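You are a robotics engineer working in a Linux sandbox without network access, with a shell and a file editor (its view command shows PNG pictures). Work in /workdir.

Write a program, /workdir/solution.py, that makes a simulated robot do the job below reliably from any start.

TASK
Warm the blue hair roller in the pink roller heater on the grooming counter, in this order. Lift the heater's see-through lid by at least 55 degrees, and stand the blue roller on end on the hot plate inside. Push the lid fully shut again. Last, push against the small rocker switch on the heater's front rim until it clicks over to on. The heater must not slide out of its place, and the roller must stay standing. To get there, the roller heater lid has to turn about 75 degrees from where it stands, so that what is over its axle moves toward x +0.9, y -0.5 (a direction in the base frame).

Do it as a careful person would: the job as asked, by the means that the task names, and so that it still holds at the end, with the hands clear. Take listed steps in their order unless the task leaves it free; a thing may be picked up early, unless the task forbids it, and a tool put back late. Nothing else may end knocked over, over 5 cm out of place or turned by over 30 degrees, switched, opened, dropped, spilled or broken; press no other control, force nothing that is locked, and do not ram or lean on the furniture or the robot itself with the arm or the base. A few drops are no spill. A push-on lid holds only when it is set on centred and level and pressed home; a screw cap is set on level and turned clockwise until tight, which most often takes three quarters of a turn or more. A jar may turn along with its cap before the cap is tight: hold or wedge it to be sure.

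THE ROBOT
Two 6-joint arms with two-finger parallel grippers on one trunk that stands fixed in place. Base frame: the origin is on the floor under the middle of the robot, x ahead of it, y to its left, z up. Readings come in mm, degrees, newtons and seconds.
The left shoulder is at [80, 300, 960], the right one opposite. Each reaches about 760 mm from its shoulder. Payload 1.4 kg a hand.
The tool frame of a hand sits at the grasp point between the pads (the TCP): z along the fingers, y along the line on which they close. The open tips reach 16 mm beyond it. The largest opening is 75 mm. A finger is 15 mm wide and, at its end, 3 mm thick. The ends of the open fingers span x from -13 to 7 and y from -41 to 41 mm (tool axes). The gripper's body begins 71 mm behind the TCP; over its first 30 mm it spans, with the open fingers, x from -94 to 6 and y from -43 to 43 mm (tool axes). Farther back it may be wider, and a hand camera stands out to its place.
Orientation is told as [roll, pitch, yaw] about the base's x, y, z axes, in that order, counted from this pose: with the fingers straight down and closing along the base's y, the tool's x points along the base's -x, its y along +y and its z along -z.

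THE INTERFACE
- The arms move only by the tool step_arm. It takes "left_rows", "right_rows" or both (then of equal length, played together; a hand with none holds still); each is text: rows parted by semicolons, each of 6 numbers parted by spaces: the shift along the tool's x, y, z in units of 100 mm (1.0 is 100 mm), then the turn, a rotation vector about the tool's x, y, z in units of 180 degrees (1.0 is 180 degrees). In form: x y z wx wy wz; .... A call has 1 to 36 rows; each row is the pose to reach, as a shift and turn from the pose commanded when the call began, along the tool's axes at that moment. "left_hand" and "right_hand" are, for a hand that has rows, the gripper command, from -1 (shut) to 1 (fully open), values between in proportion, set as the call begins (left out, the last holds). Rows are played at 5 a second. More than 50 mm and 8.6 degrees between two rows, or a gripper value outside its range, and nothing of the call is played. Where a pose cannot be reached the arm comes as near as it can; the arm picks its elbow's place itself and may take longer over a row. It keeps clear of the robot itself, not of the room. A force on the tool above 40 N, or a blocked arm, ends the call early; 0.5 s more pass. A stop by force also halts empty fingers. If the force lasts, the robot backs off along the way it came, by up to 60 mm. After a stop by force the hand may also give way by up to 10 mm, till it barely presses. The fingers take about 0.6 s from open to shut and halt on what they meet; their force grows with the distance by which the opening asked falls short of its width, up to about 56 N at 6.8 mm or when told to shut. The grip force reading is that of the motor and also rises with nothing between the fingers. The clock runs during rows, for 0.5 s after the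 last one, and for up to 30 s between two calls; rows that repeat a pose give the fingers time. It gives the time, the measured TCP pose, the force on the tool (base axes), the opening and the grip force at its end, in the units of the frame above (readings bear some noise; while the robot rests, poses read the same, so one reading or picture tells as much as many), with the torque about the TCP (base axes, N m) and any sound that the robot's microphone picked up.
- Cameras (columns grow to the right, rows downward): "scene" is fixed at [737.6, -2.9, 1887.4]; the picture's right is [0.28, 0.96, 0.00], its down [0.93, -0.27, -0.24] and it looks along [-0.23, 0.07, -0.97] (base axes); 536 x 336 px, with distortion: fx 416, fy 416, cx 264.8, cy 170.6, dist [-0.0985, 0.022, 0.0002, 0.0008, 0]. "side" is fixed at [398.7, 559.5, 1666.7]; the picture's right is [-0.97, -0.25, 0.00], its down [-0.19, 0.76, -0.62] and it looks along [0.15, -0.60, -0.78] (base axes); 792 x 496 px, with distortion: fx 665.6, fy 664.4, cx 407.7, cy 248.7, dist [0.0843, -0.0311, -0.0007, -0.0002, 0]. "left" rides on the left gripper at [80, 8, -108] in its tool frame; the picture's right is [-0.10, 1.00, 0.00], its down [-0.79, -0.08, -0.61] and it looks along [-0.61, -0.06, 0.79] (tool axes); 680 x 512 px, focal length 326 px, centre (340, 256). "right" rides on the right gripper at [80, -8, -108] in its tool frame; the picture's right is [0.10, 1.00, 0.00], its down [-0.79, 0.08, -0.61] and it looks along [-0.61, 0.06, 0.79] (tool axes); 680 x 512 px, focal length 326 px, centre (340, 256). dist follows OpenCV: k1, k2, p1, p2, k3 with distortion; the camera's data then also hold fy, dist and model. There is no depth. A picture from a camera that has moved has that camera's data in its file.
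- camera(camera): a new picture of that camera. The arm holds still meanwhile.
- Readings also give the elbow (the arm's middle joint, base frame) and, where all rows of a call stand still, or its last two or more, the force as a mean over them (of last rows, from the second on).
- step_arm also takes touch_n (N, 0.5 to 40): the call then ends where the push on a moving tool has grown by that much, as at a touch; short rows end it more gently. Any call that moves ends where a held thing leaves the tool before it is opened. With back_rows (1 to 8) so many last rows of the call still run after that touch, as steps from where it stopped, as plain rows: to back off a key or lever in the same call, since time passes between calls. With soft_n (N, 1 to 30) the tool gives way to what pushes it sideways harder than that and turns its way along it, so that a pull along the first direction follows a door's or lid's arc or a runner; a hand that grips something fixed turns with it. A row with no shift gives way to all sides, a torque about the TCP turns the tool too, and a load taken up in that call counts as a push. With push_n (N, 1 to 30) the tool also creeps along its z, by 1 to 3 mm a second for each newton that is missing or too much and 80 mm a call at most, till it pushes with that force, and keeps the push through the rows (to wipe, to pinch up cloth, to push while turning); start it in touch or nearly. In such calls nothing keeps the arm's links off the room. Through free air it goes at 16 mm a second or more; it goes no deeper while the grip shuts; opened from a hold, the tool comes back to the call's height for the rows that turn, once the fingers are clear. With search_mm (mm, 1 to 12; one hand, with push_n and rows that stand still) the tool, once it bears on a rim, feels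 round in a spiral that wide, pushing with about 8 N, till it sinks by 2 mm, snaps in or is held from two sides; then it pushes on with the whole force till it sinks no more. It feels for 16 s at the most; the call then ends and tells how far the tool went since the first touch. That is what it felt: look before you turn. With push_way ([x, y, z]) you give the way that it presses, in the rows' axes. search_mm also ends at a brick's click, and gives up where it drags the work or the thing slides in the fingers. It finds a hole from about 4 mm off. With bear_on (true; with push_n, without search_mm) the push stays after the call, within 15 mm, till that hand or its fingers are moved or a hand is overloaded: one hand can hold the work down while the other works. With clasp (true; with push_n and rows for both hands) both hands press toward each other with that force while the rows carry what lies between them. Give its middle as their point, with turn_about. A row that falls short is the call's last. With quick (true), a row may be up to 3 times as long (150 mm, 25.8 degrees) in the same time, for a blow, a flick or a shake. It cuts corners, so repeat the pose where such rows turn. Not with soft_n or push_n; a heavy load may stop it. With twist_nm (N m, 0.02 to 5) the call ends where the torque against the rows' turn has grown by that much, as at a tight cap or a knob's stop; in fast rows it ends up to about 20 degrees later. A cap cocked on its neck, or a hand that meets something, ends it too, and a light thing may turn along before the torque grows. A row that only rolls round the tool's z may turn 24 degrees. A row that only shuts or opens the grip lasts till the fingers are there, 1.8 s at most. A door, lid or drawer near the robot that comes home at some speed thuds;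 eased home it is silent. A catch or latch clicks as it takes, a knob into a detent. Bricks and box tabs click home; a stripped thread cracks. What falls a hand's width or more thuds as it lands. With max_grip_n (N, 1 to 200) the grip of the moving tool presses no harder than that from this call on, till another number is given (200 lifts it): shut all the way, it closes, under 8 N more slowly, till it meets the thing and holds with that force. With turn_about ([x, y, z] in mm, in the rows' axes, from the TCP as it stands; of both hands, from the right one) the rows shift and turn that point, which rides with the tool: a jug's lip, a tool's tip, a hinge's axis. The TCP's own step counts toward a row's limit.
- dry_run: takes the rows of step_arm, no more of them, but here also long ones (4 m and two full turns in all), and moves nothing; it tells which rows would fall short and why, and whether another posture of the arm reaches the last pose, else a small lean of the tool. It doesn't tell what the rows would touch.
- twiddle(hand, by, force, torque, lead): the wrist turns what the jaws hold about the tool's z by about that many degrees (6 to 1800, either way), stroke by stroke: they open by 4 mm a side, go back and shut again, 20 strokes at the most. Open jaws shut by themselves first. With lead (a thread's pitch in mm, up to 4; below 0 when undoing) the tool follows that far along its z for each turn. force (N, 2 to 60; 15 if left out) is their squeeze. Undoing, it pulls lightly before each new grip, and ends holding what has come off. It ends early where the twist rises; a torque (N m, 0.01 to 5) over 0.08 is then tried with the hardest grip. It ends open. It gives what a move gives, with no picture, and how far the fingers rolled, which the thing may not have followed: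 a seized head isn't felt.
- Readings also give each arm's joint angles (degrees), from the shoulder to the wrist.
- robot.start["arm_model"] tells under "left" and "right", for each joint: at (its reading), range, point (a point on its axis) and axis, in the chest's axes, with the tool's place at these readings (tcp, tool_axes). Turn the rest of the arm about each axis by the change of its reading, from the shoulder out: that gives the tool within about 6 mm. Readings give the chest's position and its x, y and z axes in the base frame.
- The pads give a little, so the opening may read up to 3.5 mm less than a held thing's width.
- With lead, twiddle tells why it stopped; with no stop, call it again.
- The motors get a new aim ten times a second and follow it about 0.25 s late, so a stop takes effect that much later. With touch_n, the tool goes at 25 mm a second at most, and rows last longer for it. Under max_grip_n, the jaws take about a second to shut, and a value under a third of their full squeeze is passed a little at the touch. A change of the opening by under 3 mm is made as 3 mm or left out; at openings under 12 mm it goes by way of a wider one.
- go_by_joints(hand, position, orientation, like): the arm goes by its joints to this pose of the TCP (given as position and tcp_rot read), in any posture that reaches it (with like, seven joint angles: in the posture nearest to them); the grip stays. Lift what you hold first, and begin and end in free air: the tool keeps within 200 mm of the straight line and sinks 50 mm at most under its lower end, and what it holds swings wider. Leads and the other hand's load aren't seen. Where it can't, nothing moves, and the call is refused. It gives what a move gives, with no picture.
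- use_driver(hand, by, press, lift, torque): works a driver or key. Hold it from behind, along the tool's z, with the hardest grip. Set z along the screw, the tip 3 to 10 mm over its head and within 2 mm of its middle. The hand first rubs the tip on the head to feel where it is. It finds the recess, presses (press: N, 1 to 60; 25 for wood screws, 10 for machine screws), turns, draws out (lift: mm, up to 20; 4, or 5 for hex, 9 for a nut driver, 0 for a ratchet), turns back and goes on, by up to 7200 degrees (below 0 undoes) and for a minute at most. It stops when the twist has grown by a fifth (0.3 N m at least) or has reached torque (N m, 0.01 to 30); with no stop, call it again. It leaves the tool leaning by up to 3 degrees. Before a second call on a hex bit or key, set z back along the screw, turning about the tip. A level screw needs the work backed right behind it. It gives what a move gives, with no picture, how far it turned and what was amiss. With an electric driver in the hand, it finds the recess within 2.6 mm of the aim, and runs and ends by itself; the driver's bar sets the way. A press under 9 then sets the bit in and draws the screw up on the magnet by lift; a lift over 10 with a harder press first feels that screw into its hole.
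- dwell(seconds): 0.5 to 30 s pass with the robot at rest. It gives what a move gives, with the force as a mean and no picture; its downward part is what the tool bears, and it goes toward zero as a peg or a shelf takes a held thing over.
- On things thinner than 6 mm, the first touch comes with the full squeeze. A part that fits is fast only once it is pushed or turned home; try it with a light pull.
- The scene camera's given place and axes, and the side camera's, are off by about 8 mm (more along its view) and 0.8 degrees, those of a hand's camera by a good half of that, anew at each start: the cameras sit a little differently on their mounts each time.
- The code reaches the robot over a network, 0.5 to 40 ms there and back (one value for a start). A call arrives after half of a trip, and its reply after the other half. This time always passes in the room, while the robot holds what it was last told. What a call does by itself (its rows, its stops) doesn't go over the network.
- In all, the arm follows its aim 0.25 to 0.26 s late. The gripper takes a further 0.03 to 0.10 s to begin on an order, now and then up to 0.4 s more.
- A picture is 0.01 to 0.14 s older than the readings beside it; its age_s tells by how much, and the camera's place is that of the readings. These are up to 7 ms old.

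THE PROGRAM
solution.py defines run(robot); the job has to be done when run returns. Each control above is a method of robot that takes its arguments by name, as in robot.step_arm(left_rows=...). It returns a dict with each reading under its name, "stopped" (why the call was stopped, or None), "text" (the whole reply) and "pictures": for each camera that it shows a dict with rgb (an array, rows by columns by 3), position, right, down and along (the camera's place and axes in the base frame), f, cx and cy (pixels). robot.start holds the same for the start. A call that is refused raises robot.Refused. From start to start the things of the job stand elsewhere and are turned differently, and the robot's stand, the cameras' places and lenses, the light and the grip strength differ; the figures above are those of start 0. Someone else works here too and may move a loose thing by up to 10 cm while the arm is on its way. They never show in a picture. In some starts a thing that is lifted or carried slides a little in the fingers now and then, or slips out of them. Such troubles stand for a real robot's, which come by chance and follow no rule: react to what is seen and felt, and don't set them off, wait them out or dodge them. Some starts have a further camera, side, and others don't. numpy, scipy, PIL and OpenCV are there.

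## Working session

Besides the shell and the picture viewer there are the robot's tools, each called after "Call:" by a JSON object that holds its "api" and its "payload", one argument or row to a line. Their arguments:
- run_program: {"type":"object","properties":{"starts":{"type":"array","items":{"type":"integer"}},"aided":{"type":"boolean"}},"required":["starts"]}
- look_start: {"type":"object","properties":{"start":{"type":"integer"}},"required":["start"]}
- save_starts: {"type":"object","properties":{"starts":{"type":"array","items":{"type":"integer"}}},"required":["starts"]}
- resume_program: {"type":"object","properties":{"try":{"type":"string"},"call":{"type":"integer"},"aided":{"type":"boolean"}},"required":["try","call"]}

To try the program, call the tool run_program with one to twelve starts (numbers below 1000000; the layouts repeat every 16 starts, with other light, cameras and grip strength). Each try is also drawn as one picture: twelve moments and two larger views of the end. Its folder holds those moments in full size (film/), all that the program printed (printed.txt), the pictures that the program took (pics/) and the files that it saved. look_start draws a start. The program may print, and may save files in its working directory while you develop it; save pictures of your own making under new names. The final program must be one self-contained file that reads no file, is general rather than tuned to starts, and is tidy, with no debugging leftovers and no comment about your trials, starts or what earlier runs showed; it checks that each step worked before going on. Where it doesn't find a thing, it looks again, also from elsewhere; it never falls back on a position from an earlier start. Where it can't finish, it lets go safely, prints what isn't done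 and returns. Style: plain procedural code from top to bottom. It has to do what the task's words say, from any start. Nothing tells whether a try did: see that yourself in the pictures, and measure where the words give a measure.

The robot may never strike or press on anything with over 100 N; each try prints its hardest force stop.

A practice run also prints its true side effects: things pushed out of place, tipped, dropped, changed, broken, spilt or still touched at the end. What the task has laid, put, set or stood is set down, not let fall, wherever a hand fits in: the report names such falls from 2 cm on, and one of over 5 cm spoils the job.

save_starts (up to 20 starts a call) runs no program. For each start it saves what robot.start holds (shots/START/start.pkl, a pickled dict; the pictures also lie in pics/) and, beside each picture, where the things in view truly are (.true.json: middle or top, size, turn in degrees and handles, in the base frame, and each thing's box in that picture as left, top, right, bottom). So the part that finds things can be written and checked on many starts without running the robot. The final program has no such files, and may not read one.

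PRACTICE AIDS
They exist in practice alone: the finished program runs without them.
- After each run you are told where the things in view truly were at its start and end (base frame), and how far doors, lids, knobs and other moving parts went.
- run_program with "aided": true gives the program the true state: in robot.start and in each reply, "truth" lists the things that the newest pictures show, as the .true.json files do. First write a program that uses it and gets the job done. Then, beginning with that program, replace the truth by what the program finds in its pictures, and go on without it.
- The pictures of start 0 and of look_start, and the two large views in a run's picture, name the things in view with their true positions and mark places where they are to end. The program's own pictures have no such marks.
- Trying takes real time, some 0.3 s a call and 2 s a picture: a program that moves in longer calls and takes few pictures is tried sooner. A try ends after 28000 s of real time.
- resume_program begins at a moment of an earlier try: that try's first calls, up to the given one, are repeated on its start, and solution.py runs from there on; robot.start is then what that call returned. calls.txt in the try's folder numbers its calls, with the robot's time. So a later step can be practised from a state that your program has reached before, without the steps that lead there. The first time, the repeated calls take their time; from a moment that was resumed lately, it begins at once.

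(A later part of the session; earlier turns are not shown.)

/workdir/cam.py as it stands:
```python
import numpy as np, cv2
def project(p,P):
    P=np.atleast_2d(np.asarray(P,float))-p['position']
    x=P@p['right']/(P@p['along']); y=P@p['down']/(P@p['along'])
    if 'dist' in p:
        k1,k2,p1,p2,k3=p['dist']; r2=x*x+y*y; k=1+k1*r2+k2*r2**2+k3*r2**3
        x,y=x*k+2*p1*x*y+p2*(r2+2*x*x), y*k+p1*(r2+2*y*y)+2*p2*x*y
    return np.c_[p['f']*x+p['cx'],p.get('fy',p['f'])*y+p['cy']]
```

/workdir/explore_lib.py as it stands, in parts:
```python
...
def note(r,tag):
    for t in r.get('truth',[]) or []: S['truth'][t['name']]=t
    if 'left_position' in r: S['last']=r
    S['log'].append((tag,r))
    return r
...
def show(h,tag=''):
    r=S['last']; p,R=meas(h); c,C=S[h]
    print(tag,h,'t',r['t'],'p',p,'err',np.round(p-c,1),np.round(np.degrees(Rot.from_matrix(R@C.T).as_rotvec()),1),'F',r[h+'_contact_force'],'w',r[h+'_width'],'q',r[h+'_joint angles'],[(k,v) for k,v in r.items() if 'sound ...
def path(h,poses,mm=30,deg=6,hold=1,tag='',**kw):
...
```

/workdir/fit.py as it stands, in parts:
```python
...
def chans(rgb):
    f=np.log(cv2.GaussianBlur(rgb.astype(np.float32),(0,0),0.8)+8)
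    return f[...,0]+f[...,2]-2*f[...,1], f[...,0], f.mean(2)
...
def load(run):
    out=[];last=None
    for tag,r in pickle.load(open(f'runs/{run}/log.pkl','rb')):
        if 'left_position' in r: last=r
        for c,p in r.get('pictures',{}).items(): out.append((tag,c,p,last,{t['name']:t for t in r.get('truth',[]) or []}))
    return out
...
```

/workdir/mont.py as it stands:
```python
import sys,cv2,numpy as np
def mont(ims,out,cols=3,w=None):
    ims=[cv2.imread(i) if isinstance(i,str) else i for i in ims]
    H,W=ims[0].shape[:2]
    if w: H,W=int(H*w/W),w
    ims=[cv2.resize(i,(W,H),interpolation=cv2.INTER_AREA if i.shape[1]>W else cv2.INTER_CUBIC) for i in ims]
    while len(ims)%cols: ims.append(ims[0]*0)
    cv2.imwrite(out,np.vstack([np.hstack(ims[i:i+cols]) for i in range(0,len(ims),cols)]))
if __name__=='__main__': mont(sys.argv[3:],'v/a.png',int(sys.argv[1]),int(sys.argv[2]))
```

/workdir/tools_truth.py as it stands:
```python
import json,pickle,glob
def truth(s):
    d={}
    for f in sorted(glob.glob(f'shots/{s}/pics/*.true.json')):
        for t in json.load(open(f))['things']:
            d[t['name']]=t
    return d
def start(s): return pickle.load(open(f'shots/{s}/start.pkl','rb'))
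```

Call:
{"api": "run_program", "payload": {
  "starts": [0,3,4],
  "aided": true
}}

```text
start 0: the program ran to its end; ended at 43 s after 35 calls; force stops 0; side effects: none; picture: runs/003_start0/film.png
truly, at the start (base frame, mm): roller heater lid middle [683.0, 148.0, 950.0], turned to -0.0 degrees (shut 0.0, open 95.0); blue hair roller middle [633.0, -43.0, 878.0], turned -76.0 degrees; roller heater hot plate top [684.0, 148.0, 889.0], turned -120.0 degrees; roller heater switch middle [569.0, 116.0, 889.0], turned to -12.0 degrees (shut -12.0, open 12.0); comb middle [524.0, -140.0, 852.0], turned -98.0 degrees; orange flannel middle [595.0, -421.0, 853.0], its own corners [[464.0, -334.0, 853.0], [506.0, -548.0, 853.0], [722.0, -506.0, 853.0], [680.0, -292.0, 853.0]], 100% lying open; roller heater middle [667.0, 158.0, 882.0], turned -120.0 degrees; electric toothbrush middle [694.0, -200.0, 958.0], turned -90.0 degrees; hair dryer middle [727.0, 490.0, 889.0], turned -90.0 degrees; pink bath sponge middle [574.0, -620.0, 870.0]; grooming counter top drawer middle [640.0, 0.0, 709.0], slid to 0.0 (shut 0.0, open 336.0)
truly, at the end (base frame, mm): roller heater lid middle [683.0, 148.0, 950.0], turned to -0.0 degrees (shut 0.0, open 95.0); blue hair roller middle [633.0, -43.0, 878.0], turned -76.0 degrees; roller heater hot plate top [684.0, 148.0, 889.0], turned -120.0 degrees; roller heater switch middle [569.0, 116.0, 889.0], turned to -12.0 degrees (shut -12.0, open 12.0); roller heater middle [667.0, 158.0, 882.0], turned -120.0 degrees; comb middle [524.0, -140.0, 852.0], turned -98.0 degrees; grooming counter top drawer middle [640.0, 0.0, 709.0], slid to 0.0 (shut 0.0, open 336.0); hair dryer middle [727.0, 490.0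, 889.0], turned -90.0 degrees; electric toothbrush middle [694.0, -200.0, 958.0], turned -90.0 degrees; roller heater cord middle [883.0, 142.0, 911.0]; hair dryer switch middle [724.0, 442.0, 904.0], slid to 0.0 (shut 0.0, open 20.0); toothbrush charger middle [824.0, -100.0, 871.0], turned -90.0 degrees; toothbrush charger cord middle [940.0, 43.0, 889.0]; toothbrush charger plug middle [975.0, 115.0, 1053.0], turned -90.0 degrees; roller heater plug middle [975.0, 185.0, 1053.0], turned -90.0 degrees; counter power point third switch middle [987.0, 115.0, 1096.0], turned to 12.0 degrees (shut -12.0, open 12.0)
truly, parts that move: roller heater lid turns from 0 (shut) to 95 (open) degrees: -0 at the start, -0 to -0 on the way, -0 at the end; roller heater switch turns from -12 (shut) to 12 (open) degrees: -12 at the start, -12 to -12 on the way, -12 at the end; grooming counter top drawer slides from 0 (shut) to 336 (open) mm: 0 at the start, 0 to 0 on the way, 0 at the end; counter power point third switch turns from -12 (shut) to 12 (open) degrees: 12 at the start, 12 to 12 on the way, 12 at the end; counter power point first switch turns from -12 (shut) to 12 (open) degrees: 12 at the start, 12 to 12 on the way, 12 at the end; counter power point second switch turns from -12 (shut) to 12 (open) degrees: 12 at the start, 12 to 12 on the way, 12 at the end; hand soap pump head slides from 0 (shut) to 16 (open) mm: -0 at the start, -0 to -0 on the way, -0 at the end; hair dryer switch slides from 0 (shut) to 20 (open) mm: 0 at the start, 0 to 0 on the way, 0 at the end
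 p [565.6 184.2 963.5] err [ 0.2  2.2 -6.5] [ 0.1  1.  -0.3] F [4.7, -0.5, 0.9] w 75.1 q [9.1, 24.8, 0.0, 87.7, 22.6, 74.4, -14.5] []
 left t 9.8 p [572.3 211.2 975.9] err [ 0.6 -1.8 -4.1] [0.1 0.5 0.1] F [3.1, -0.7, -0.8] w 75.1 q [7.2, 14.6, 0.0, 113.9, -11.2, 69.5, -55.1] []
 left t 12.5 p [581.3 208.1 963.9] err [0.9 0.1 3.9] [-0.2 -0.1  0.4] F [-0.1, -1.2, 1.7] w 75.1 q [8.0, 21.1, 0.0, 128.1, -43.2, 69.1, -95.7] []
 left t 14.1 p [538.6 233.7 979.1] err [ 1.5  0.7 -0.9] [-0.1 -0.3  0.1] F [3.2, -1.0, -0.9] w 75.1 q [5.1, 6.8, 0.0, 130.6, -20.5, 67.6, -100.9] []
 left t 15.6 p [ 575.9  209.6 1007.4] err [-4.5  1.6 -2.6] [ 0.2  0.2 -0.2] F [-3.3, 0.7, -0.2] w 75.1 q [8.0, 12.0, 0.0, 121.7, -21.9, 69.3, -98.1] []
 left t 19.8 p [ 579.6  207.1 1012.1] err [-0.8 -0.9  2.1] [ 0.2 -0.6  0. ] F [-4.4, -0.3, -1.2] w 75.1 q [3.3, 15.0, 0.0, 106.8, -10.1, 65.1, -10.0] []
 left t 24.1 p [581.4 207.1 965. ] err [ 1.  -0.9  5. ] [ 0.4 -0.7 -0.1] F [1.3, 0.0, 1.2] w 75.1 q [-3.6, 27.7, 0.0, 116.7, -37.1, 57.7, 79.8] []
 left t 25.7 p [538.8 232.7 975.5] err [ 1.7 -0.3 -4.5] [-0.1  0.5  0.1] F [0.7, -1.8, -1.8] w 75.1 q [-7.1, 16.1, 0.0, 118.5, -13.8, 56.9, 72.3] []
 left t 30.1 p [ 561.6  218.3 1001.3] err [-1.5  0.3  1.3] [-0.5 -0.2  0. ] F [-2.5, 0.2, -1.0] w 75.1 q [4.2, 20.0, 0.0, 87.5, 25.1, 70.2, -16.8] []
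 left t 32.0 p [423.7 298.3 996.9] err [ 3.7 -1.7 -3.1] [-0.3 -0.2 -0.5] F [1.1, 0.2, 0.0] w 75.1 q [0.1, 1.9, 0.0, 101.2, 46.7, 89.6, -0.2] []
 right t 33.5 p [ 420.3 -300.5  995.5] err [ 0.3 -0.5 -4.5] [0.1 0.6 0. ] F [1.3, -0.2, 0.7] w 75.1 q [-0.2, 11.0, 0.0, 88.7, 60.9, 89.8, -0.1] []
 right t 37.1 p [ 454.3   47.8 1003.1] err [-0.1 -2.   3.1] [ 0.6 -0.1 -0.3] F [-5.5, -5.4, -3.1] w 75.1 q [41.9, 44.2, 0.0, 40.2, 65.3, 93.2, 6.4] []
 right t 38.8 p [529.9  39.8 984.2] err [-0.1 -1.  -5.8] [-0.6  0.7 -0.4] F [3.9, 3.5, 2.2] w 75.1 q [36.1, 41.2, 0.0, 56.1, 38.7, 91.2, 1.0] []
 right t 40.6 p [ 574.    60.6 1008.5] err [-2.   0.2 -1.5] [-0.4  0.4  0.1] F [0.7, 1.0, 0.5] w 75.1 q [36.3, 40.7, 0.0, 61.1, 19.0, 95.4, 3.0] []
!! None ['row 3 (row 3: the arm is stretched; short by 17.0 mm and 4.0 degrees)']
 right t 41.8 p [ 554.5   98.7 1001.5] err [0. 0. 0.] [0. 0. 0.] F [-3.1, -3.3, 0.9] w 75.1 q [40.4, 62.0, 0.0, 16.8, 51.8, 97.6, 6.6] []
!! None ['row 1 (row 1: the arm is stretched; short by 22.0 mm and 4.0 degrees)']
 right t 42.6 p [ 553.9   99.  1000.6] err [0. 0. 0.] [0. 0. 0.] F [-2.8, -2.2, 0.8] w 75.1 q [40.5, 62.2, 0.0, 16.4, 52.2, 97.7, 6.8] []

start 3: the program ran to its end; ended at 43 s after 35 calls; force stops 0; side effects: none; picture: runs/003_start3/film.png
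truly, at the start (base frame, mm): roller heater lid middle [683.0, 98.0, 950.0], turned to -0.0 degrees (shut 0.0, open 95.0); blue hair roller middle [620.0, -189.0, 878.0], turned -149.0 degrees; roller heater hot plate top [684.0, 98.0, 889.0], turned -120.0 degrees; roller heater switch middle [569.0, 66.0, 889.0], turned to -12.0 degrees (shut -12.0, open 12.0); comb middle [524.0, -190.0, 852.0], turned -98.0 degrees; orange flannel middle [595.0, -471.0, 853.0], its own corners [[464.0, -384.0, 853.0], [506.0, -598.0, 853.0], [722.0, -556.0, 853.0], [680.0, -342.0, 853.0]], 100% lying open; electric toothbrush middle [694.0, -250.0, 958.0], turned -90.0 degrees; hair dryer middle [727.0, 440.0, 889.0], turned -90.0 degrees; roller heater middle [667.0, 108.0, 882.0], turned -120.0 degrees; hair dryer switch middle [724.0, 392.0, 904.0], slid to 0.0 (shut 0.0, open 20.0); grooming counter top drawer middle [640.0, -50.0, 709.0], slid to 0.0 (shut 0.0, open 336.0); pink bath sponge middle [574.0, -670.0, 870.0]
truly, at the end (base frame, mm): roller heater lid middle [683.0, 98.0, 950.0], turned to -0.0 degrees (shut 0.0, open 95.0); blue hair roller middle [620.0, -189.0, 878.0], turned -149.0 degrees; roller heater hot plate top [684.0, 98.0, 889.0], turned -120.0 degrees; roller heater switch middle [569.0, 66.0, 889.0], turned to -12.0 degrees (shut -12.0, open 12.0); roller heater middle [667.0, 108.0, 882.0], turned -120.0 degrees; comb middle [524.0, -190.0, 852.0], turned -98.0 degrees; hair dryer middle [727.0, 440.0, 889.0], turned -90.0 degrees; grooming counter top drawer middle [640.0, -50.0, 709.0], slid to 0.0 (shut 0.0, open 336.0); hair dryer switch middle [724.0, 392.0, 904.0], slid to 0.0 (shut 0.0, open 20.0); roller heater cord middle [883.0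, 92.0, 911.0]; electric toothbrush middle [694.0, -250.0, 958.0], turned -90.0 degrees; toothbrush charger middle [824.0, -150.0, 871.0], turned -90.0 degrees; toothbrush charger cord middle [940.0, -7.0, 889.0]
truly, parts that move: roller heater lid turns from 0 (shut) to 95 (open) degrees: -0 at the start, -0 to -0 on the way, -0 at the end; roller heater switch turns from -12 (shut) to 12 (open) degrees: -12 at the start, -12 to -12 on the way, -12 at the end; hair dryer switch slides from 0 (shut) to 20 (open) mm: 0 at the start, 0 to 0 on the way, 0 at the end; grooming counter top drawer slides from 0 (shut) to 336 (open) mm: 0 at the start, 0 to 0 on the way, 0 at the end; grooming counter second drawer slides from 0 (shut) to 336 (open) mm: 0 at the start, 0 to 0 on the way, 0 at the end; counter power point fourth switch turns from -12 (shut) to 12 (open) degrees: -12 at the start, -12 to -12 on the way, -12 at the end; counter power point third switch turns from -12 (shut) to 12 (open) degrees: 12 at the start, 12 to 12 on the way, 12 at the end
0 q [12.0, 30.2, 0.0, 65.7, 40.8, 77.7, -13.0] []
 left t 7.0 p [564.4 136.  959.7] err [ -1.    4.  -10.3] [ 0.   1.  -0.2] F [5.7, -1.2, 0.6] w 75.0 q [15.3, 26.8, 0.0, 86.0, 21.2, 78.8, -9.9] []
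 left t 9.7 p [571.1 161.  973.3] err [-0.6 -2.  -6.7] [0.2 1.  0.2] F [4.3, -1.6, 0.5] w 75.0 q [14.5, 16.6, 0.0, 111.9, -11.8, 76.1, -51.5] []
 left t 12.4 p [581.7 158.9 964.9] err [1.3 0.9 4.9] [-0.4  0.   0.4] F [0.0, -0.4, 2.0] w 75.0 q [15.5, 22.8, 0.0, 125.4, -43.0, 76.3, -93.3] []
 left t 14.0 p [538.9 179.7 983.4] err [ 1.8 -3.3  3.4] [-0.5 -0.5  0.1] F [2.0, -1.9, -0.9] w 75.0 q [14.2, 8.3, 0.0, 128.7, -21.9, 75.7, -96.4] []
 left t 15.5 p [ 577.   159.2 1010.1] err [-3.4  1.2  0.1] [ 0.2  0.3 -0.2] F [-3.8, 1.4, 0.0] w 75.0 q [15.6, 14.0, 0.0, 118.6, -21.5, 76.3, -95.2] []
 left t 19.6 p [ 578.7  157.4 1012.5] err [-1.7 -0.6  2.5] [ 0.5 -0.6 -0.1] F [-3.7, 0.5, 0.4] w 75.0 q [10.4, 16.0, 0.0, 105.7, -10.9, 71.7, -7.5] []
 left t 24.0 p [580.5 156.7 966.2] err [ 0.1 -1.3  6.2] [ 0.1 -0.5 -0.3] F [0.0, -0.6, 2.3] w 75.0 q [3.4, 27.7, 0.0, 116.9, -38.2, 64.1, 82.4] []
 left t 25.5 p [540.  181.1 981. ] err [ 2.9 -1.9  1. ] [-0.  -0.2 -0. ] F [3.8, 0.1, -1.3] w 75.0 q [0.8, 15.2, 0.0, 119.5, -16.8, 63.8, 76.8] []
 left t 29.8 p [ 562.9  169.4 1002.6] err [-0.2  1.4  2.6] [-0.5 -0.2  0.2] F [-2.6, 0.8, -1.7] w 75.0 q [10.9, 21.4, 0.0, 85.6, 24.1, 75.3, -12.0] []
 left t 32.0 p [422.1 298.6 997.5] err [ 2.1 -1.4 -2.5] [-0.3 -0.1 -0.5] F [0.7, -1.0, 0.3] w 75.0 q [0.1, 1.7, 0.0, 101.3, 47.0, 89.6, -0.2] []
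 right t 33.5 p [ 417.8 -298.4  995. ] err [-2.2  1.6 -5. ] [0.1 0.8 0.2] F [-0.5, 0.3, -1.1] w 75.0 q [0.2, 10.6, 0.0, 89.3, 60.9, 89.9, 0.0] []
 right t 36.8 p [ 4.5590e+02 -6.0000e-01  1.0039e+03] err [ 1.5 -0.4  3.9] [ 0.3 -0.3 -0.3] F [-5.0, -4.1, -2.5] w 75.0 q [37.3, 33.6, 0.0, 57.9, 58.1, 91.3, 2.3] []
 right t 38.5 p [530.1  -8.9 984.4] err [ 0.1  0.3 -5.6] [-0.6  0.5 -0.5] F [0.5, 1.5, 0.2] w 75.0 q [31.4, 33.3, 0.0, 68.9, 33.6, 88.0, -2.4] []
 right t 40.3 p [ 576.6   12.8 1014.9] err [0.6 2.4 4.9] [-0.  -0.4  0.5] F [2.6, 2.6, 2.2] w 75.0 q [31.4, 33.3, 0.0, 72.3, 14.1, 90.9, 0.3] []
 right t 42.0 p [548.3  62.2 996.4] err [0.6 0.8 6.4] [ 0.5 -0.5  0.1] F [-8.0, -6.8, -2.8] w 75.0 q [37.6, 51.1, 0.0, 36.5, 46.9, 95.3, 5.3] []
!! None ['row 1 (row 1: the arm is stretched; short by 5.0 mm and 1.0 degrees)']
 right t 42.8 p [ 532.9   80.1 1003.1] err [0. 0. 0.] [0. 0. 0.] F [-4.8, -4.1, -0.2] w 75.0 q [40.6, 58.7, 0.0, 19.3, 58.4, 99.6, 10.7] []

start 4: the program ran to its end; ended at 44 s after 35 calls; force stops 0; side effects: none; picture: runs/003_start4/film.png
truly, at the start (base frame, mm): roller heater lid middle [683.0, 98.0, 950.0], turned to -0.0 degrees (shut 0.0, open 95.0); blue hair roller middle [632.0, -143.0, 878.0], turned 15.0 degrees; roller heater hot plate top [684.0, 98.0, 889.0], turned -120.0 degrees; roller heater switch middle [569.0, 66.0, 889.0], turned to -12.0 degrees (shut -12.0, open 12.0); comb middle [524.0, -190.0, 852.0], turned -98.0 degrees; orange flannel middle [595.0, -471.0, 853.0], its own corners [[464.0, -384.0, 853.0], [506.0, -598.0, 853.0], [722.0, -556.0, 853.0], [680.0, -342.0, 853.0]], 100% lying open; electric toothbrush middle [694.0, -250.0, 958.0], turned -90.0 degrees; hair dryer middle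 [727.0, 440.0, 889.0], turned -90.0 degrees; roller heater middle [667.0, 108.0, 882.0], turned -120.0 degrees; grooming counter top drawer middle [640.0, -50.0, 709.0], slid to 0.0 (shut 0.0, open 336.0); pink bath sponge middle [574.0, -670.0, 870.0]
truly, at the end (base frame, mm): roller heater lid middle [683.0, 98.0, 950.0], turned to -0.0 degrees (shut 0.0, open 95.0); blue hair roller middle [632.0, -143.0, 878.0], turned 15.0 degrees; roller heater hot plate top [684.0, 98.0, 889.0], turned -120.0 degrees; roller heater switch middle [569.0, 66.0, 889.0], turned to -12.0 degrees (shut -12.0, open 12.0); roller heater middle [667.0, 108.0, 882.0], turned -120.0 degrees; comb middle [524.0, -190.0, 852.0], turned -98.0 degrees; hair dryer middle [727.0, 440.0, 889.0], turned -90.0 degrees; grooming counter top drawer middle [640.0, -50.0, 709.0], slid to 0.0 (shut 0.0, open 336.0); roller heater cord middle [883.0, 92.0, 911.0]; electric toothbrush middle [694.0, -250.0, 958.0], turned -90.0 degrees; toothbrush charger middle [824.0, -150.0, 871.0], turned -90.0 degrees; toothbrush charger cord middle [940.0, -7.0, 889.0]
truly, parts that move: roller heater lid turns from 0 (shut) to 95 (open) degrees: -0 at the start, -0 to -0 on the way, -0 at the end; roller heater switch turns from -12 (shut) to 12 (open) degrees: -12 at the start, -12 to -12 on the way, -12 at the end; grooming counter top drawer slides from 0 (shut) to 336 (open) mm: 0 at the start, 0 to 0 on the way, 0 at the end; counter power point second switch turns from -12 (shut) to 12 (open) degrees: 12 at the start, 12 to 12 on the way, 12 at the end; hand soap pump head slides from 0 (shut) to 16 (open) mm: -0 at the start, -0 to -0 on the way, -0 at the end; hair dryer switch slides from 0 (shut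) to 20 (open) mm: 0 at the start, 0 to 0 on the way, 0 at the end; counter power point fourth switch turns from -12 (shut) to 12 (open) degrees: -12 at the start, -12 to -12 on the way, -12 at the end; counter power point third switch turns from -12 (shut) to 12 (open) degrees: 12 at the start, 12 to 12 on the way, 12 at the end
.4, 0.0, 64.9, 40.9, 77.9, -12.6] []
 left t 7.2 p [567.1 132.4 963.7] err [ 1.7  0.4 -6.3] [ 0.2  0.9 -0.3] F [5.2, -1.3, 0.4] w 75.1 q [15.7, 27.4, 0.0, 84.1, 22.4, 79.2, -9.9] []
 left t 10.0 p [572.7 162.  973.2] err [ 1.  -1.  -6.8] [0.2 1.1 0.2] F [4.7, -1.2, 0.3] w 75.1 q [14.3, 16.8, 0.0, 111.5, -11.4, 76.0, -51.6] []
 left t 12.8 p [581.9 158.5 964.5] err [1.5 0.5 4.5] [-0.3 -0.2  0.3] F [-0.4, 0.4, 1.9] w 75.1 q [15.5, 23.0, 0.0, 125.4, -43.3, 76.2, -93.5] []
 left t 14.4 p [539.5 182.7 979.3] err [ 2.4 -0.3 -0.7] [-0.4 -0.5  0.2] F [2.7, -1.8, -0.5] w 75.1 q [13.8, 8.7, 0.0, 129.1, -22.5, 75.4, -96.7] []
 left t 16.0 p [ 577.5  160.2 1010.6] err [-2.9  2.2  0.6] [ 0. -0.  0.] F [-3.5, 1.6, -0.6] w 75.1 q [15.5, 14.1, 0.0, 118.8, -22.2, 76.4, -95.1] []
 left t 20.4 p [ 578.3  158.1 1012. ] err [-2.1  0.1  2. ] [ 0.1 -0.5  0. ] F [-4.3, 0.2, 0.1] w 75.1 q [10.3, 16.0, 0.0, 105.9, -11.2, 71.6, -7.2] []
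 left t 24.8 p [581.4 156.9 965.6] err [ 1.  -1.1  5.6] [ 0.1 -0.5 -0.1] F [-0.4, -1.1, 2.1] w 75.1 q [3.5, 27.7, 0.0, 116.8, -38.2, 64.3, 82.4] []
 left t 26.4 p [540.4 182.6 980.5] err [ 3.3 -0.4  0.5] [-0.2 -0.6  0.3] F [3.5, 0.3, 0.1] w 75.1 q [0.7, 15.3, 0.0, 119.8, -17.7, 63.8, 77.0] []
 left t 30.8 p [ 562.1  168.3 1003.3] err [-1.   0.3  3.3] [-0.5 -0.2  0.2] F [-5.7, 1.1, -2.4] w 75.1 q [11.1, 21.3, 0.0, 85.7, 24.2, 75.5, -11.9] []
 left t 33.0 p [423.7 299.4 997.2] err [ 3.7 -0.6 -2.8] [-0.2 -0.2 -0.4] F [3.8, -1.5, 1.3] w 75.1 q [0.0, 1.9, 0.0, 101.1, 46.8, 89.6, -0.3] []
 right t 34.6 p [ 419.7 -300.5  993.6] err [-0.3 -0.5 -6.4] [-0.2  0.8 -0.1] F [3.7, 0.3, 0.9] w 75.1 q [0.0, 11.0, 0.0, 89.2, 60.6, 90.2, 0.0] []
 right t 37.9 p [ 454.4   -2.7 1003. ] err [-0.  -2.5  3. ] [ 0.4 -0.4 -0.3] F [-5.4, -4.6, -3.1] w 75.1 q [37.2, 32.6, 0.0, 59.8, 57.1, 91.2, 2.3] []
 right t 39.7 p [530.1  -9.3 990.1] err [ 0.1 -0.1  0.1] [-0.1  0.3 -0.4] F [0.9, 2.1, 1.2] w 75.1 q [31.1, 32.8, 0.0, 68.6, 33.9, 87.5, -2.4] []
 right t 41.5 p [ 574.9   10.2 1010.9] err [-1.1 -0.2  0.9] [-0.3  0.   0.4] F [2.0, 1.9, 1.9] w 75.1 q [31.3, 32.9, 0.0, 73.6, 13.7, 90.9, 0.2] []
 right t 43.3 p [548.2  61.  993.3] err [ 0.5 -0.4  3.3] [ 0.4 -0.4  0.1] F [-2.5, -2.4, -1.0] w 75.1 q [37.5, 50.5, 0.0, 38.3, 45.9, 95.2, 5.3] []
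!! None ["row 2 (row 2: the arm can't take that pose from this posture; short by 27.0 mm and 6.0 degrees)"]
 right t 44.3 p [529.6  81.3 989.4] err [0. 0. 0.] [0. 0. 0.] F [-4.2, -2.7, -1.3] w 75.1 q [41.1, 60.5, 0.0, 18.1, 59.9, 100.4, 12.0] []
```

```bash
cd /workdir; cat > t3.py <<'E'
from fit import *
from mont import mont
ims=[]
for run,idx in (('003_start0',(0,4,12)),('003_start3',(1,8,13)),('003_start4',(2,4,13))):
    L=[x for x in load(run)[4:] if x[1] in('left','right')]
    for i in idx:
        p=L[i][2]; ch=chans(p['rgb'])
        ims.append(np.hstack([p['rgb'][...,::-1],cv2.applyColorMap(np.clip((ch[0]+.1)*320,0,255).astype(np.uint8),cv2.COLORMAP_TURBO)])[:400])
mont(ims[:8],'v/a.png',2,950)
E
python3 t3.py
```

```text
(no output)
```

View /workdir/v/a.png

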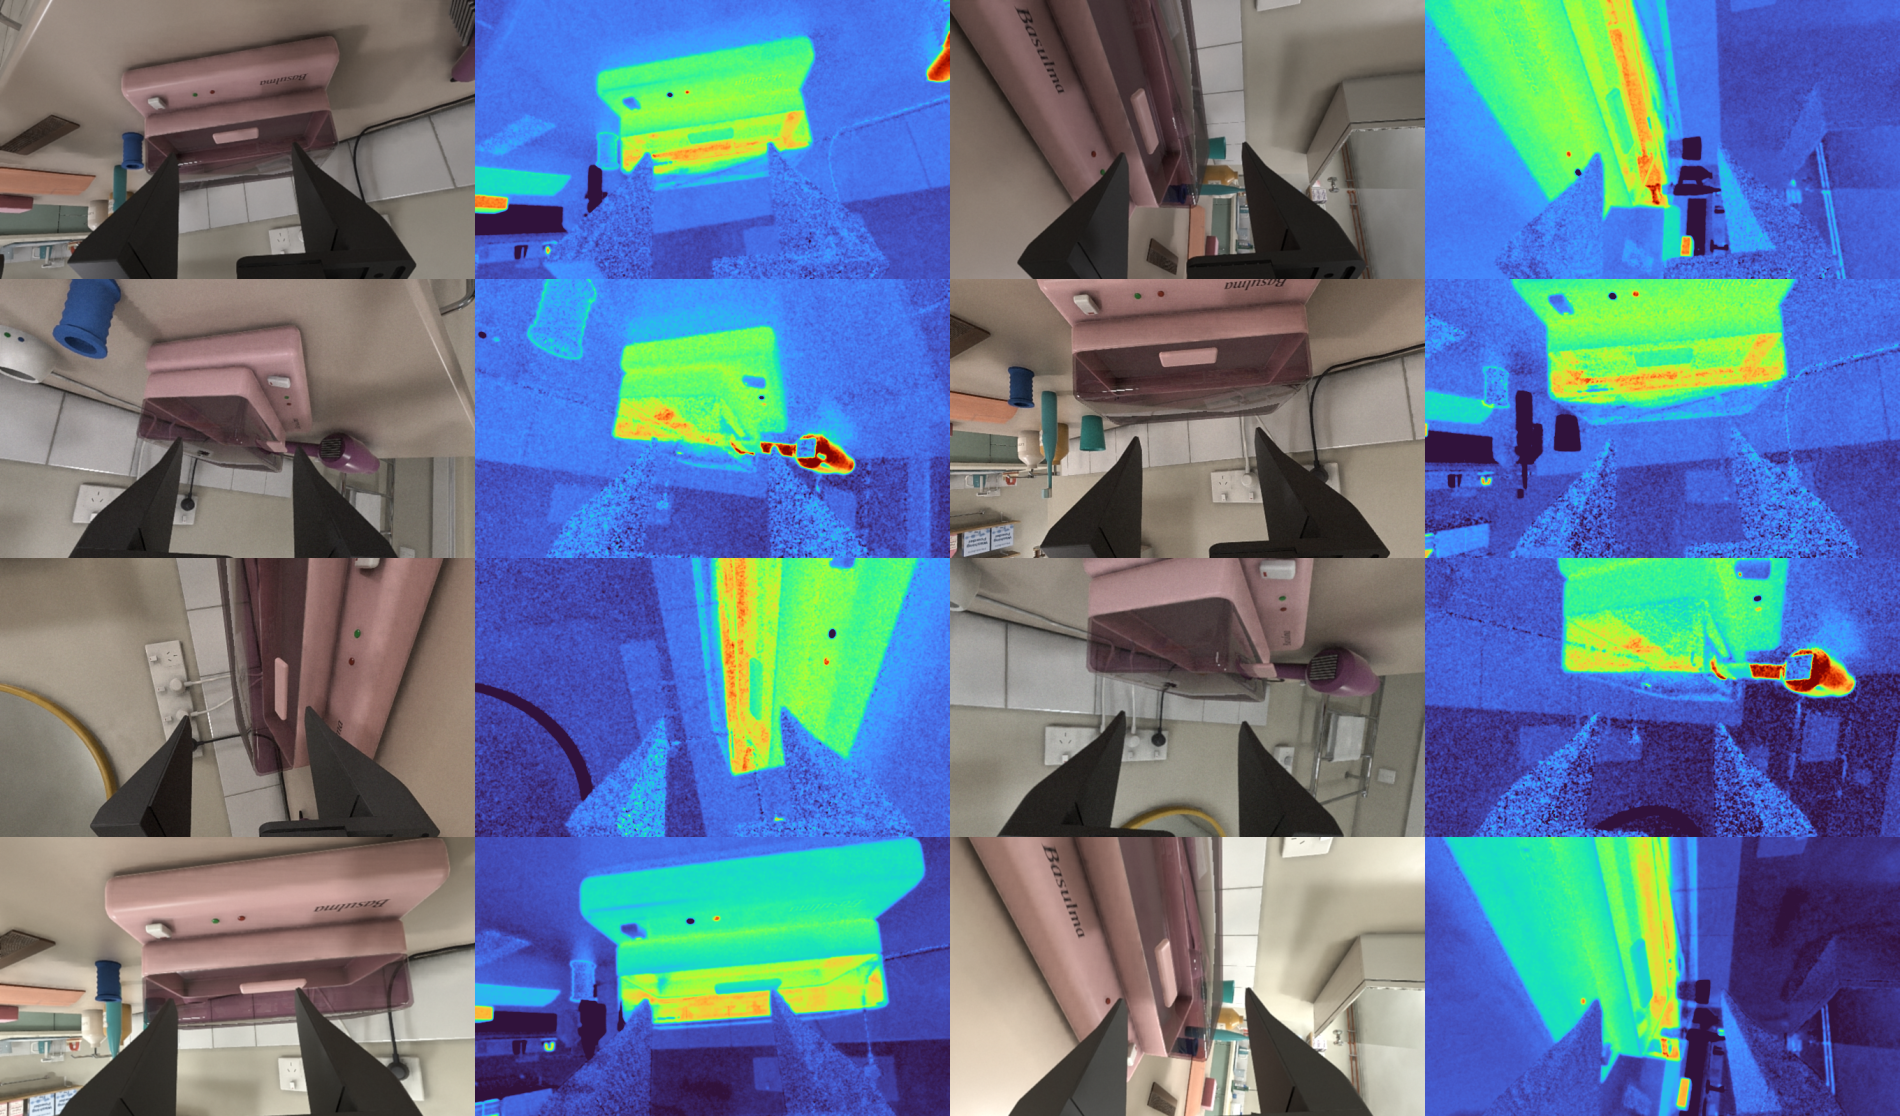

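```bash
cd /workdir; cat > fit.py <<'E'
import numpy as np, cv2, itertools, json, pickle
from scipy.spatial.transform import Rotation as Rot
from scipy.ndimage import map_coordinates
from scipy.optimize import least_squares
from cam import project
from kin import *
G=dict(bh=35.,br=9.,bb=0.,tf=-41.,tb=81.,tl=114.,tr=8.,th=65.,af=-64.,al=27.,a0=84.5,a1=89.5,ar=2.,gl=-42.,rl=-21.,lb=-65.,lz=36.,sx=11.,sy=7.,s0=0.,s1=8.,sr=2.,sl=-86.,sb=-64.7)
def box_edges(lo,hi,r):
    lo=np.array(lo,float)+r;hi=np.array(hi,float)-r; E=np.eye(3); out=[]
    for k in range(3):
        i,j=(k+1)%3,(k+2)%3
        for si,sj in itertools.product((-1,1),repeat=2):
            a=lo.copy(); a[i]=hi[i] if si>0 else lo[i]; a[j]=hi[j] if sj>0 else lo[j]; b=a.copy(); b[k]=hi[k]
            out.append((a,b,r,si*E[i],sj*E[j]))
    return out
def model(g):
    out=[]
    for e in box_edges([-85,-120,g['bb']],[85,120,g['bh']],g['br']): out.append(('base',)+e)
    r=g['tr']
    for e in box_edges([g['tf'],-g['tl'],g['bh']-r+2],[g['tb'],g['tl'],g['th']+r-2],r):
        if e[0][2]!=e[1][2]: out.append(('trayv',)+e)
    for e in box_edges([g['tf'],-g['tl'],0],[g['tb'],g['tl'],g['th']],0):
        if e[0][2]==e[1][2]>0:
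            d=(e[1]-e[0])/np.linalg.norm(e[1]-e[0]); n=e[3]+e[4]; n[2]=0
            out.append(('rim',e[0]+d*12,e[1]-d*12,0,n,None))
    for e in box_edges([g['af'],-g['al'],g['a0']],[g['tf']+g['ar'],g['al'],g['a1']],g['ar']): out.append(('tab',)+e)
    R=Rot.from_euler('y',g.get('sw',12),degrees=True).as_matrix(); o=np.array([g['sb'],g['sl'],35])
    for a,b,r,n1,n2 in box_edges([-g['sx'],-g['sy'],g['s0']],[g['sx'],g['sy'],g['s1']],g['sr']): out.append(('sw',R@a+o,R@b+o,r,R@n1,R@n2))
    return out
def hits(c,P,lo,hi):
    d=P-c; t0=(np.array(lo)-c)/d; t1=(np.array(hi)-c)/d
    return np.minimum(t0,t1).max(1)<np.maximum(t0,t1).min(1)
def edge_pts(e,c,s):
    name,a,b,r,n1,n2=e
    n=np.cross(b-a,a-c); n/=np.linalg.norm(n)
    if n@(np.array([0,0,1.]) if n2 is None else n1+n2)<0: n=-n
    return a+np.outer(s,b-a)+n*r,n
def contour(g,c):
    out=[]
    for k,e in enumerate(model(g)):
        name,a,b,r,n1,n2=e
        if n2 is None:
            if (c-a)@n1<15: continue
        elif ((c-a)@n1>0)==((c-a)@n2>0): continue
        m=int(np.linalg.norm(b-a)/(2 if name in('sw','tab') else 4))+1; s=(np.arange(m)+.5)/m
        P,n=edge_pts(e,c,s); ok=np.ones(len(s),bool); Q=P+n*3
        if name in('trayv','rim','tab'): ok&=~hits(c,Q,[-85,-120,0],[85,120,g['bh']]) if name=='trayv' else ok
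        if name=='base': ok&=~hits(c,Q,[g['tf'],-g['tl'],g['bh']],[g['tb'],g['tl'],135])
        if name=='tab': ok&=~hits(c,Q,[g['tf'],-g['tl'],g['bh']],[g['tf']+1,g['tl'],g['th']])&hits(c,Q,[g['tf'],-g['tl'],g['th']],[g['tb'],g['tl'],135])
        if name=='rim': ok&=~hits(c,Q,[g['af'],-g['al'],g['a0']],[g['tf'],g['al'],g['a1']])
        if name=='sw': ok&=P[:,2]>g['bh']
        out+=[(name,p,n,k,si) for p,si in zip(P[ok],s[ok])]
    return out
def lamps(g): return np.array([[g['lb'],g['gl'],g['lz']],[g['lb'],g['rl'],g['lz']]])
def chans(rgb):
    f=np.log(cv2.GaussianBlur(rgb.astype(np.float32),(0,0),0.8)+8)
    M=f[...,0]+f[...,2]-2*f[...,1]; M-=np.percentile(M,25); V=f.mean(2)
    fin=(V<np.median(V[:300])-0.55)&(cv2.GaussianBlur(M,(0,0),2)<0.2)
    fin=cv2.dilate(cv2.morphologyEx(fin.astype(np.uint8),cv2.MORPH_OPEN,np.ones((5,5),np.uint8)),np.ones((9,9),np.uint8))
    return M, f[...,0], fin.astype(np.float32)
def moved(p,x,about):
    R=Rot.from_rotvec(x[3:]).as_matrix(); q=dict(p)
    q['position']=about+R@(p['position']-about)+x[:3]
    for k in('right','down','along'): q[k]=R@p[k]
    return q
def to_heater(p,o,yaw):
    R=Rot.from_euler('z',yaw,degrees=True).as_matrix().T; q=dict(p)
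    q['position']=R@(p['position']-o)
    for k in('right','down','along'): q[k]=R@p[k]
    return q
def samples(p,g):
    C=contour(g,p['position']); P=np.array([c[1] for c in C]); N=np.array([c[2] for c in C])
    uv=project(p,P); e=np.cross(N,P-p['position']); e/=np.linalg.norm(e,axis=1)[:,None]
    t=project(p,P+e)-uv; t/=np.linalg.norm(t,axis=1)[:,None]; n=t[:,::-1]*[1,-1]; n*=np.sign(((project(p,P+N)-uv)*n).sum(1))[:,None]
    return C,P,uv,n,t
def search(p,g,ch,rng):
    C,P,uv,n,t=samples(p,g); name=np.array([c[0] for c in C])
    h,w=ch[0].shape; ok=((P-p['position'])@p['along']>20)&(uv[:,0]>4)&(uv[:,0]<w-5)&(uv[:,1]>4)&(uv[:,1]<h-5)
    s=np.arange(-rng-3,rng+3.1,.5)
    X=uv[:,None,None]+s[None,:,None,None]*n[:,None,None]+np.array([-2,-1,0,1,2])[None,None,:,None]*t[:,None,None]
    pr=[map_coordinates(c,[X[...,1],X[...,0]],order=1,mode='nearest').mean(2) for c in ch]
    dark=np.isin(name,('rim','tab'))[:,None]; sw=(name=='sw')[:,None]
    f=np.where(dark,pr[1],np.where(sw,-pr[0],pr[0])); gr=f[:,3:-9]-f[:,9:-3]
    gr=gr*(pr[2][:,6:-6]==0)*(np.where(sw,pr[0][:,12:],pr[0][:,:-12])>0.15)
    ss=s[6:-6]; i=(gr*(1-0.3*(ss/rng)**2)).argmax(1); st=gr[np.arange(len(i)),i]
    ok&=(st>0.06)&(i>0)&(i<len(ss)-1); i=np.clip(i,1,len(ss)-2); a,b,c=(gr[np.arange(len(i)),i+k] for k in(-1,0,1))
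    ok&=(a>0)&(c>0)
    off=ss[i]+np.clip(0.25*(a-c)/np.minimum(a-2*b+c,-1e-6),-.5,.5)
    C=[c for c,k in zip(C,ok) if k];P=list(P[ok]);U=list((uv+off[:,None]*n)[ok]);n=list(n[ok])
    for j,(L,sg) in enumerate(zip(lamps(g),(-1,1))):
        u=np.round(project(p,L)[0]).astype(int); r=rng*2+5
        if not(r<u[0]<w-r and r<u[1]<h-r) or ch[2][u[1],u[0]]: continue
        W=ch[0][u[1]-r:u[1]+r+1,u[0]-r:u[0]+r+1]; W=sg*(W-np.median(W))*(1-ch[2][u[1]-r:u[1]+r+1,u[0]-r:u[0]+r+1])
        if W.max()<0.2: continue
        k,lab=cv2.connectedComponents((W>W.max()/2).astype(np.uint8)); yy,xx=np.nonzero(lab==lab.flat[W.argmax()])
        if len(xx)>150: continue
        c=np.array([np.average(xx,weights=W[yy,xx]),np.average(yy,weights=W[yy,xx])])+u-r
        for d in np.repeat(np.eye(2),5,0): C.append(('lamp',L,None,-1-j,0));P.append(L);U.append(c);n.append(d)
    return C,np.array(P),np.array(U),np.array(n)
def fit(p0,g,about,ch,x,ranges):
    for rng in ranges:
        C,P,uv,n=search(moved(p0,x,about),g,ch,rng)
        if len(C)<10: return x,None
        f=lambda x:np.r_[((project(moved(p0,x,about),P)-uv)*n).sum(1)/(rng/4),x[:3]/15,x[3:]/0.08]
        x=least_squares(f,x,loss='cauchy',x_scale=[1,1,1,.005,.005,.005]).x
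    return x,(C,P,uv,n)
def coarse(p,g,ch,about,k=4):
    C,P,uv,n,t=samples(p,g); dark=np.array([c[0] in('rim','tab') for c in C]).astype(int); n=n*np.array([c[0]!='sw' for c in C])[:,None]
    pink=cv2.GaussianBlur(((ch[0]>0.17)&(ch[0]<0.9)).astype(np.float32),(0,0),3)
    Gr=[]
    for c in ch[:2]:
        c=cv2.GaussianBlur(c,(0,0),3); gx=cv2.Sobel(c,-1,1,0)/8; gy=cv2.Sobel(c,-1,0,1)/8
        w=np.minimum(pink*2,1)*(1-ch[2])/np.sqrt(gx*gx+gy*gy+0.015**2); Gr.append(np.dstack([gx*w,gy*w]))
    Gr=np.array(Gr); h,w=ch[0].shape; A=np.array([p['right'],p['down'],p['along']])
    gr=np.radians(np.array(list(itertools.product(np.arange(-14,14.1,1),np.arange(-14,14.1,1),np.arange(-9,9.1,3)))))
    V=np.einsum('kji,nj->kni',Rot.from_rotvec(gr).as_matrix(),(P-p['position'])@A.T)
    z=np.maximum(V[...,2],1); u=np.round(V[...,0]/z*p['f']+p['cx']).astype(int); v=np.round(V[...,1]/z*p['f']+p['cy']).astype(int)
    ok=(u>=0)&(u<w)&(v>=0)&(v<h); s=-(Gr[dark[None],v.clip(0,h-1),u.clip(0,w-1)]*n).sum(2)*ok
    s=(np.maximum(s,0)**2).sum(1); out=[]
    for i in range(k):
        j=s.argmax(); s[np.abs(gr-gr[j])[:,:2].max(1)<np.radians(2.5)]=0
        rv=gr[j]@A; d=p['position']-about
        out.append(np.r_[d-Rot.from_rotvec(rv).apply(d),rv])
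    return out
def fit2(p,g,about):
    ch=chans(p['rgb']); best=None
    for x in coarse(p,g,ch,about,4):
        x,m=fit(p,g,about,ch,x,(14,10,8,5,3,3))
        if m is None: continue
        r=((project(moved(p,x,about),m[1])-m[2])*m[3]).sum(1)
        sc=(abs(r)<1.2).sum()
        if best is None or sc>best[0]: best=(sc,x,m)
    return best
def draw(p,g,m=None,s=2):
    im=cv2.resize(p['rgb'][...,::-1],None,fx=s,fy=s,interpolation=cv2.INTER_CUBIC)
    P=np.array([c[1] for c in contour(g,p['position'])]+list(lamps(g)))
    for u in project(p,P[(P-p['position'])@p['along']>10]): cv2.circle(im,tuple(np.round((u+.5)*s-.5).astype(int)),1,(0,255,255),-1)
    if m is not None:
        for u in m[2]: cv2.circle(im,tuple(np.round((u+.5)*s-.5).astype(int)),1,(255,0,0),-1)
    return im
def load(run):
    out=[];last=None
    for tag,r in pickle.load(open(f'runs/{run}/log.pkl','rb')):
        if 'left_position' in r: last=r
        for c,p in r.get('pictures',{}).items(): out.append((tag,c,p,last,{t['name']:t for t in r.get('truth',[]) or []}))
    return out
E
cat > ba.py <<'E'
from fit import *
V=[]
for run in ('003_start0','003_start3','003_start4'):
    L=load(run); o=np.array(L[0][4]['roller heater']['centre']); o[2]=850
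    for tag,c,p,last,T in L[4:]:
        q=to_heater(p,o,-30); ab=Rot.from_euler('z',30,degrees=True).apply(np.array(last[c+'_position'])-o)
        sc,x,m=fit2(q,G,ab); V.append(dict(run=run,c=c,p=q,ab=ab,x=x,m=m,sc=sc,ch=chans(q['rgb']),q=last[c+'_joint angles']))
g=dict(G); keys=[k for k in G if k not in('sr','ar')]
def res(v,g,x,M):
    C,P,uv,n=v['m']; p=moved(v['p'],x,v['ab']); ks=np.array([c[3] for c in C]); s=np.array([c[4] for c in C]); P=P.copy()
    for k in set(ks): P[ks==k]=lamps(g)[-1-k] if k<0 else edge_pts(M[k],p['position'],s[ks==k])[0]
    return ((project(p,P)-uv)*n).sum(1)
for it in range(6):
    H=np.eye(len(keys))*0.3; b=np.zeros(len(keys)); M=model(g); Ms=[(dict(g,**{k:g[k]+.1}),model(dict(g,**{k:g[k]+.1}))) for k in keys]; rr=[]
    for v in V:
        v['x'],v['m']=fit(v['p'],g,v['ab'],v['ch'],v['x'],(5,3))
        r=res(v,g,v['x'],M); w=1/np.sqrt(1+(r/0.7)**2); v['sc']=(abs(r)<1).sum()
        if v['sc']<90: continue
        rr+=list(r)
        Jg=np.array([(res(v,gg,v['x'],MM)-r)/.1 for gg,MM in Ms]).T*w[:,None]
        Jx=np.array([(res(v,g,v['x']+d,M)-r) for d in np.diag([.1]*3+[1e-4]*3)]).T*w[:,None]
        Jg-=Jx@np.linalg.lstsq(Jx,Jg,rcond=None)[0]; H+=Jg.T@Jg; b+=Jg.T@(r*w)
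    d=-np.linalg.solve(H,b)
    for k,dd in zip(keys,d): g[k]+=dd
    print(np.median(np.abs(rr)),len(rr))
print({k:round(float(v),1) for k,v in g.items()}); print(np.round(np.sqrt(np.diag(np.linalg.inv(H))),2))
for v in V: print(v['run'][-6:],v['c'],np.round(v['x'][:3],1),np.round(np.degrees(v['x'][3:]),1),v['sc'],np.round(v['q']).astype(int)[[0,1,3,4,5,6]])
pickle.dump((g,V),open('ba.pkl','wb'))
E
time python3 ba.py
```

```text
0.4374046885254951 9155
0.2422984413301768 9099
0.2078950310914799 9036
0.20331924260328893 9028
0.2046900751403044 9018
0.20517768123460203 9017
{'bh': 35.1, 'br': 10.7, 'bb': -0.3, 'tf': -42.0, 'tb': 82.5, 'tl': 115.7, 'tr': 11.6, 'th': 66.5, 'af': -60.9, 'al': 25.3, 'a0': 84.7, 'a1': 89.3, 'ar': 2.0, 'gl': -40.0, 'rl': -19.9, 'lb': -64.4, 'lz': 35.4, 'sx': 11.1, 'sy': 6.5, 's0': 0.5, 's1': 6.8, 'sr': 2.0, 'sl': -85.2, 'sb': -64.7}
[0.68 0.61 0.66 0.12 0.24 0.22 0.49 0.64 0.21 0.06 0.65 0.64 0.1  0.07
 0.11 0.64 0.05 0.05 0.66 0.66 0.15 0.18]
start0 left [-1.4  2.3 12.1] [ 3.3 -2.6 -2.2] 244 [  5  26  72  51  76 -20]
start0 left [-1.6  1.5 13.4] [ 3.6 -1.9 -2. ] 182 [  6  28  68  42  73 -18]
start0 left [-4.   0.6 12.3] [ 3.7 -3.4 -1.9] 202 [  9  25  88  23  74 -14]
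start0 left [-6.5 -4.6 17.9] [ 3.9 -3.  -1.8] 171 [  7  15 114 -11  70 -55]
start0 left [-10.6  -9.3  20.8] [ 4.3 -2.1 -0.9] 143 [  8  21 128 -43  69 -96]
start0 left [-6.2 -9.7 20.9] [ 3.9 -2.  -1.8] 182 [   5    7  131  -20   68 -101]
start0 left [-5.2 -8.7 20.8] [ 4.  -1.  -1.2] 111 [  8  12 122 -22  69 -98]
start0 left [-8.5 -3.1 15.3] [ 4.5 -2.8 -0.5] 82 [  3  15 107 -10  65 -10]
start0 left [-11.1  -5.2   6.7] [ 4.7 -2.6 -0.9] 115 [ -4  28 117 -37  58  80]
start0 left [-11.3  -5.6   7.4] [ 4.8 -2.3 -0.9] 145 [ -7  16 118 -14  57  72]
start0 left [-5.3  1.4 13.4] [ 3.8 -3.1 -1.8] 194 [  4  20  88  25  70 -17]
start0 right [-2.9 -2.9 -4.2] [-0.3 -3.4  1.6] 248 [42 44 40 65 93  6]
start0 right [-6.2 -2.5 -4.9] [-0.9 -3.7  0.8] 228 [36 41 56 39 91  1]
start0 right [-5.8 -2.6 -5.1] [-1.  -3.3 -0.1] 155 [36 41 61 19 95  3]
start0 right [-4.8 -2.6 -2.5] [-0.5 -3.3  0.5] 192 [40 62 17 52 98  7]
start0 right [-4.9 -2.4 -4.5] [-0.8 -3.2  0.6] 199 [40 62 16 52 98  7]
start3 left [-4.7 -7.4  9. ] [-0.4 -2.3  1.4] 241 [ 11  27  70  50  80 -15]
start3 left [-5.4 -7.8 10. ] [-0.5 -1.9  1.1] 185 [ 12  30  66  41  78 -13]
start3 left [-7.5 -9.1  8.5] [-0.8 -3.5  1. ] 208 [ 15  27  86  21  79 -10]
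start3 left [-9.5 -8.1  8. ] [-1.  -2.3 -0.1] 169 [ 14  17 112 -12  76 -52]
start3 left [-13.2  -3.5   9. ] [-0.9 -2.6  0.5] 148 [ 16  23 125 -43  76 -93]
start3 left [-11.4  -4.    9.6] [-0.9 -2.5  0.5] 168 [ 14   8 129 -22  76 -96]
start3 left [-10.8  -2.4  10.2] [-0.8 -1.5  0.9] 133 [ 16  14 119 -22  76 -95]
start3 left [ -9.7 -11.8  12.1] [-1.  -2.   0.4] 84 [ 10  16 106 -11  72  -8]
start3 left [-11.   -8.7  19.5] [-0.4 -2.7 -0.3] 141 [  3  28 117 -38  64  82]
start3 left [-7.6 -7.4 19.9] [-0.4 -2.3  0.1] 162 [  1  15 120 -17  64  77]
start3 left [-8.  -8.1 10.1] [-0.7 -2.9  0.8] 191 [ 11  21  86  24  75 -12]
start3 right [  2.   -6.6 -10.4] [-1.7  2.2  0.3] 246 [37 34 58 58 91  2]
start3 right [ -0.3  -5.3 -12. ] [-2.1  2.   0.9] 225 [31 33 69 34 88 -2]
start3 right [  1.4  -4.2 -15.1] [-2.1  1.7  1.2] 148 [31 33 72 14 91  0]
start3 right [  4.1  -7.2 -14. ] [-1.8  2.1  0.9] 206 [38 51 36 47 95  5]
start3 right [  2.5 -10.7 -24.7] [-3.7  3.1  1.1] 267 [ 41  59  19  58 100  11]
start4 left [ 1.9  3.4 -2.5] [-0.3  0.5 -0.3] 257 [ 12  27  70  50  80 -15]
start4 left [ 3.4  3.6 -2.4] [-0.1  1.1 -0.4] 200 [ 12  30  65  41  78 -13]
start4 left [ 1.1  3.1 -4.1] [-0.1 -0.3 -0.5] 199 [ 16  27  84  22  79 -10]
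start4 left [ 5.3  0.2 -0.8] [ 0.2  1.2 -1.4] 161 [ 14  17 112 -11  76 -52]
start4 left [ 4.6 -1.1  1.5] [ 0.3  1.5 -0.2] 156 [ 16  23 125 -43  76 -94]
start4 left [ 4.7 -2.6  1.4] [ 0.4  1.4 -0.1] 184 [ 14   9 129 -22  75 -97]
start4 left [ 5.3 -0.3  1.3] [0.4 1.8 0. ] 128 [ 16  14 119 -22  76 -95]
start4 left [ 5.3  2.2 -2. ] [-0.  -0.3 -2.3] 108 [ 10  16 106 -11  72  -7]
start4 left [ 3.1 -0.9 -3.7] [ 0.4 -0.6  0.1] 122 [  4  28 117 -38  64  82]
start4 left [ 1.7 -1.5 -3.2] [ 0.3 -0.3 -0. ] 150 [  1  15 120 -18  64  77]
start4 left [ 1.6  3.3 -2.3] [-0.2  0.  -0.5] 207 [ 11  21  86  24  76 -12]
start4 right [ 9.  -5.5 -4.3] [-2.2 -0.8  2.1] 242 [37 33 60 57 91  2]
start4 right [ 6.  -5.3 -6.1] [-2.7 -1.2  2.1] 222 [31 33 69 34 88 -2]
start4 right [ 6.6 -5.8 -8.9] [-3.  -1.7  1.4] 160 [31 33 74 14 91  0]
start4 right [ 9.1 -6.9 -7.5] [-2.7 -1.   2. ] 189 [38 50 38 46 95  5]
start4 right [  6.9 -13.  -14.9] [-4.  -0.3  2.4] 282 [ 41  60  18  60 100  12]
real	0m36.952s
user	0m35.456s
sys	0m2.086s
```

```bash
cd /workdir; python3 -c "
from tools_truth import *
import cv2,numpy as np
from mont import mont
ims=[]
for s,c in ((2,'left'),(4,'right')):
    im=start(s)['pictures'][c]['rgb'][180:440,70:610,::-1]
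    im=cv2.resize((255*(im/255.)**0.55).astype(np.uint8),None,fx=3,fy=3,interpolation=cv2.INTER_CUBIC)
    for x in range(100,600,50): cv2.putText(im,str(x),((x-70)*3,14),0,0.45,(0,0,255),1); cv2.line(im,((x-70)*3,0),((x-70)*3,25),(0,0,255))
    for y in range(200,440,25): cv2.putText(im,str(y),(0,(y-180)*3),0,0.45,(0,0,255),1); cv2.line(im,(0,(y-180)*3),(40,(y-180)*3),(0,0,255))
    ims.append(im)
mont(ims,'v/a.png',1,1300)
"
```

```text
(no output)
```

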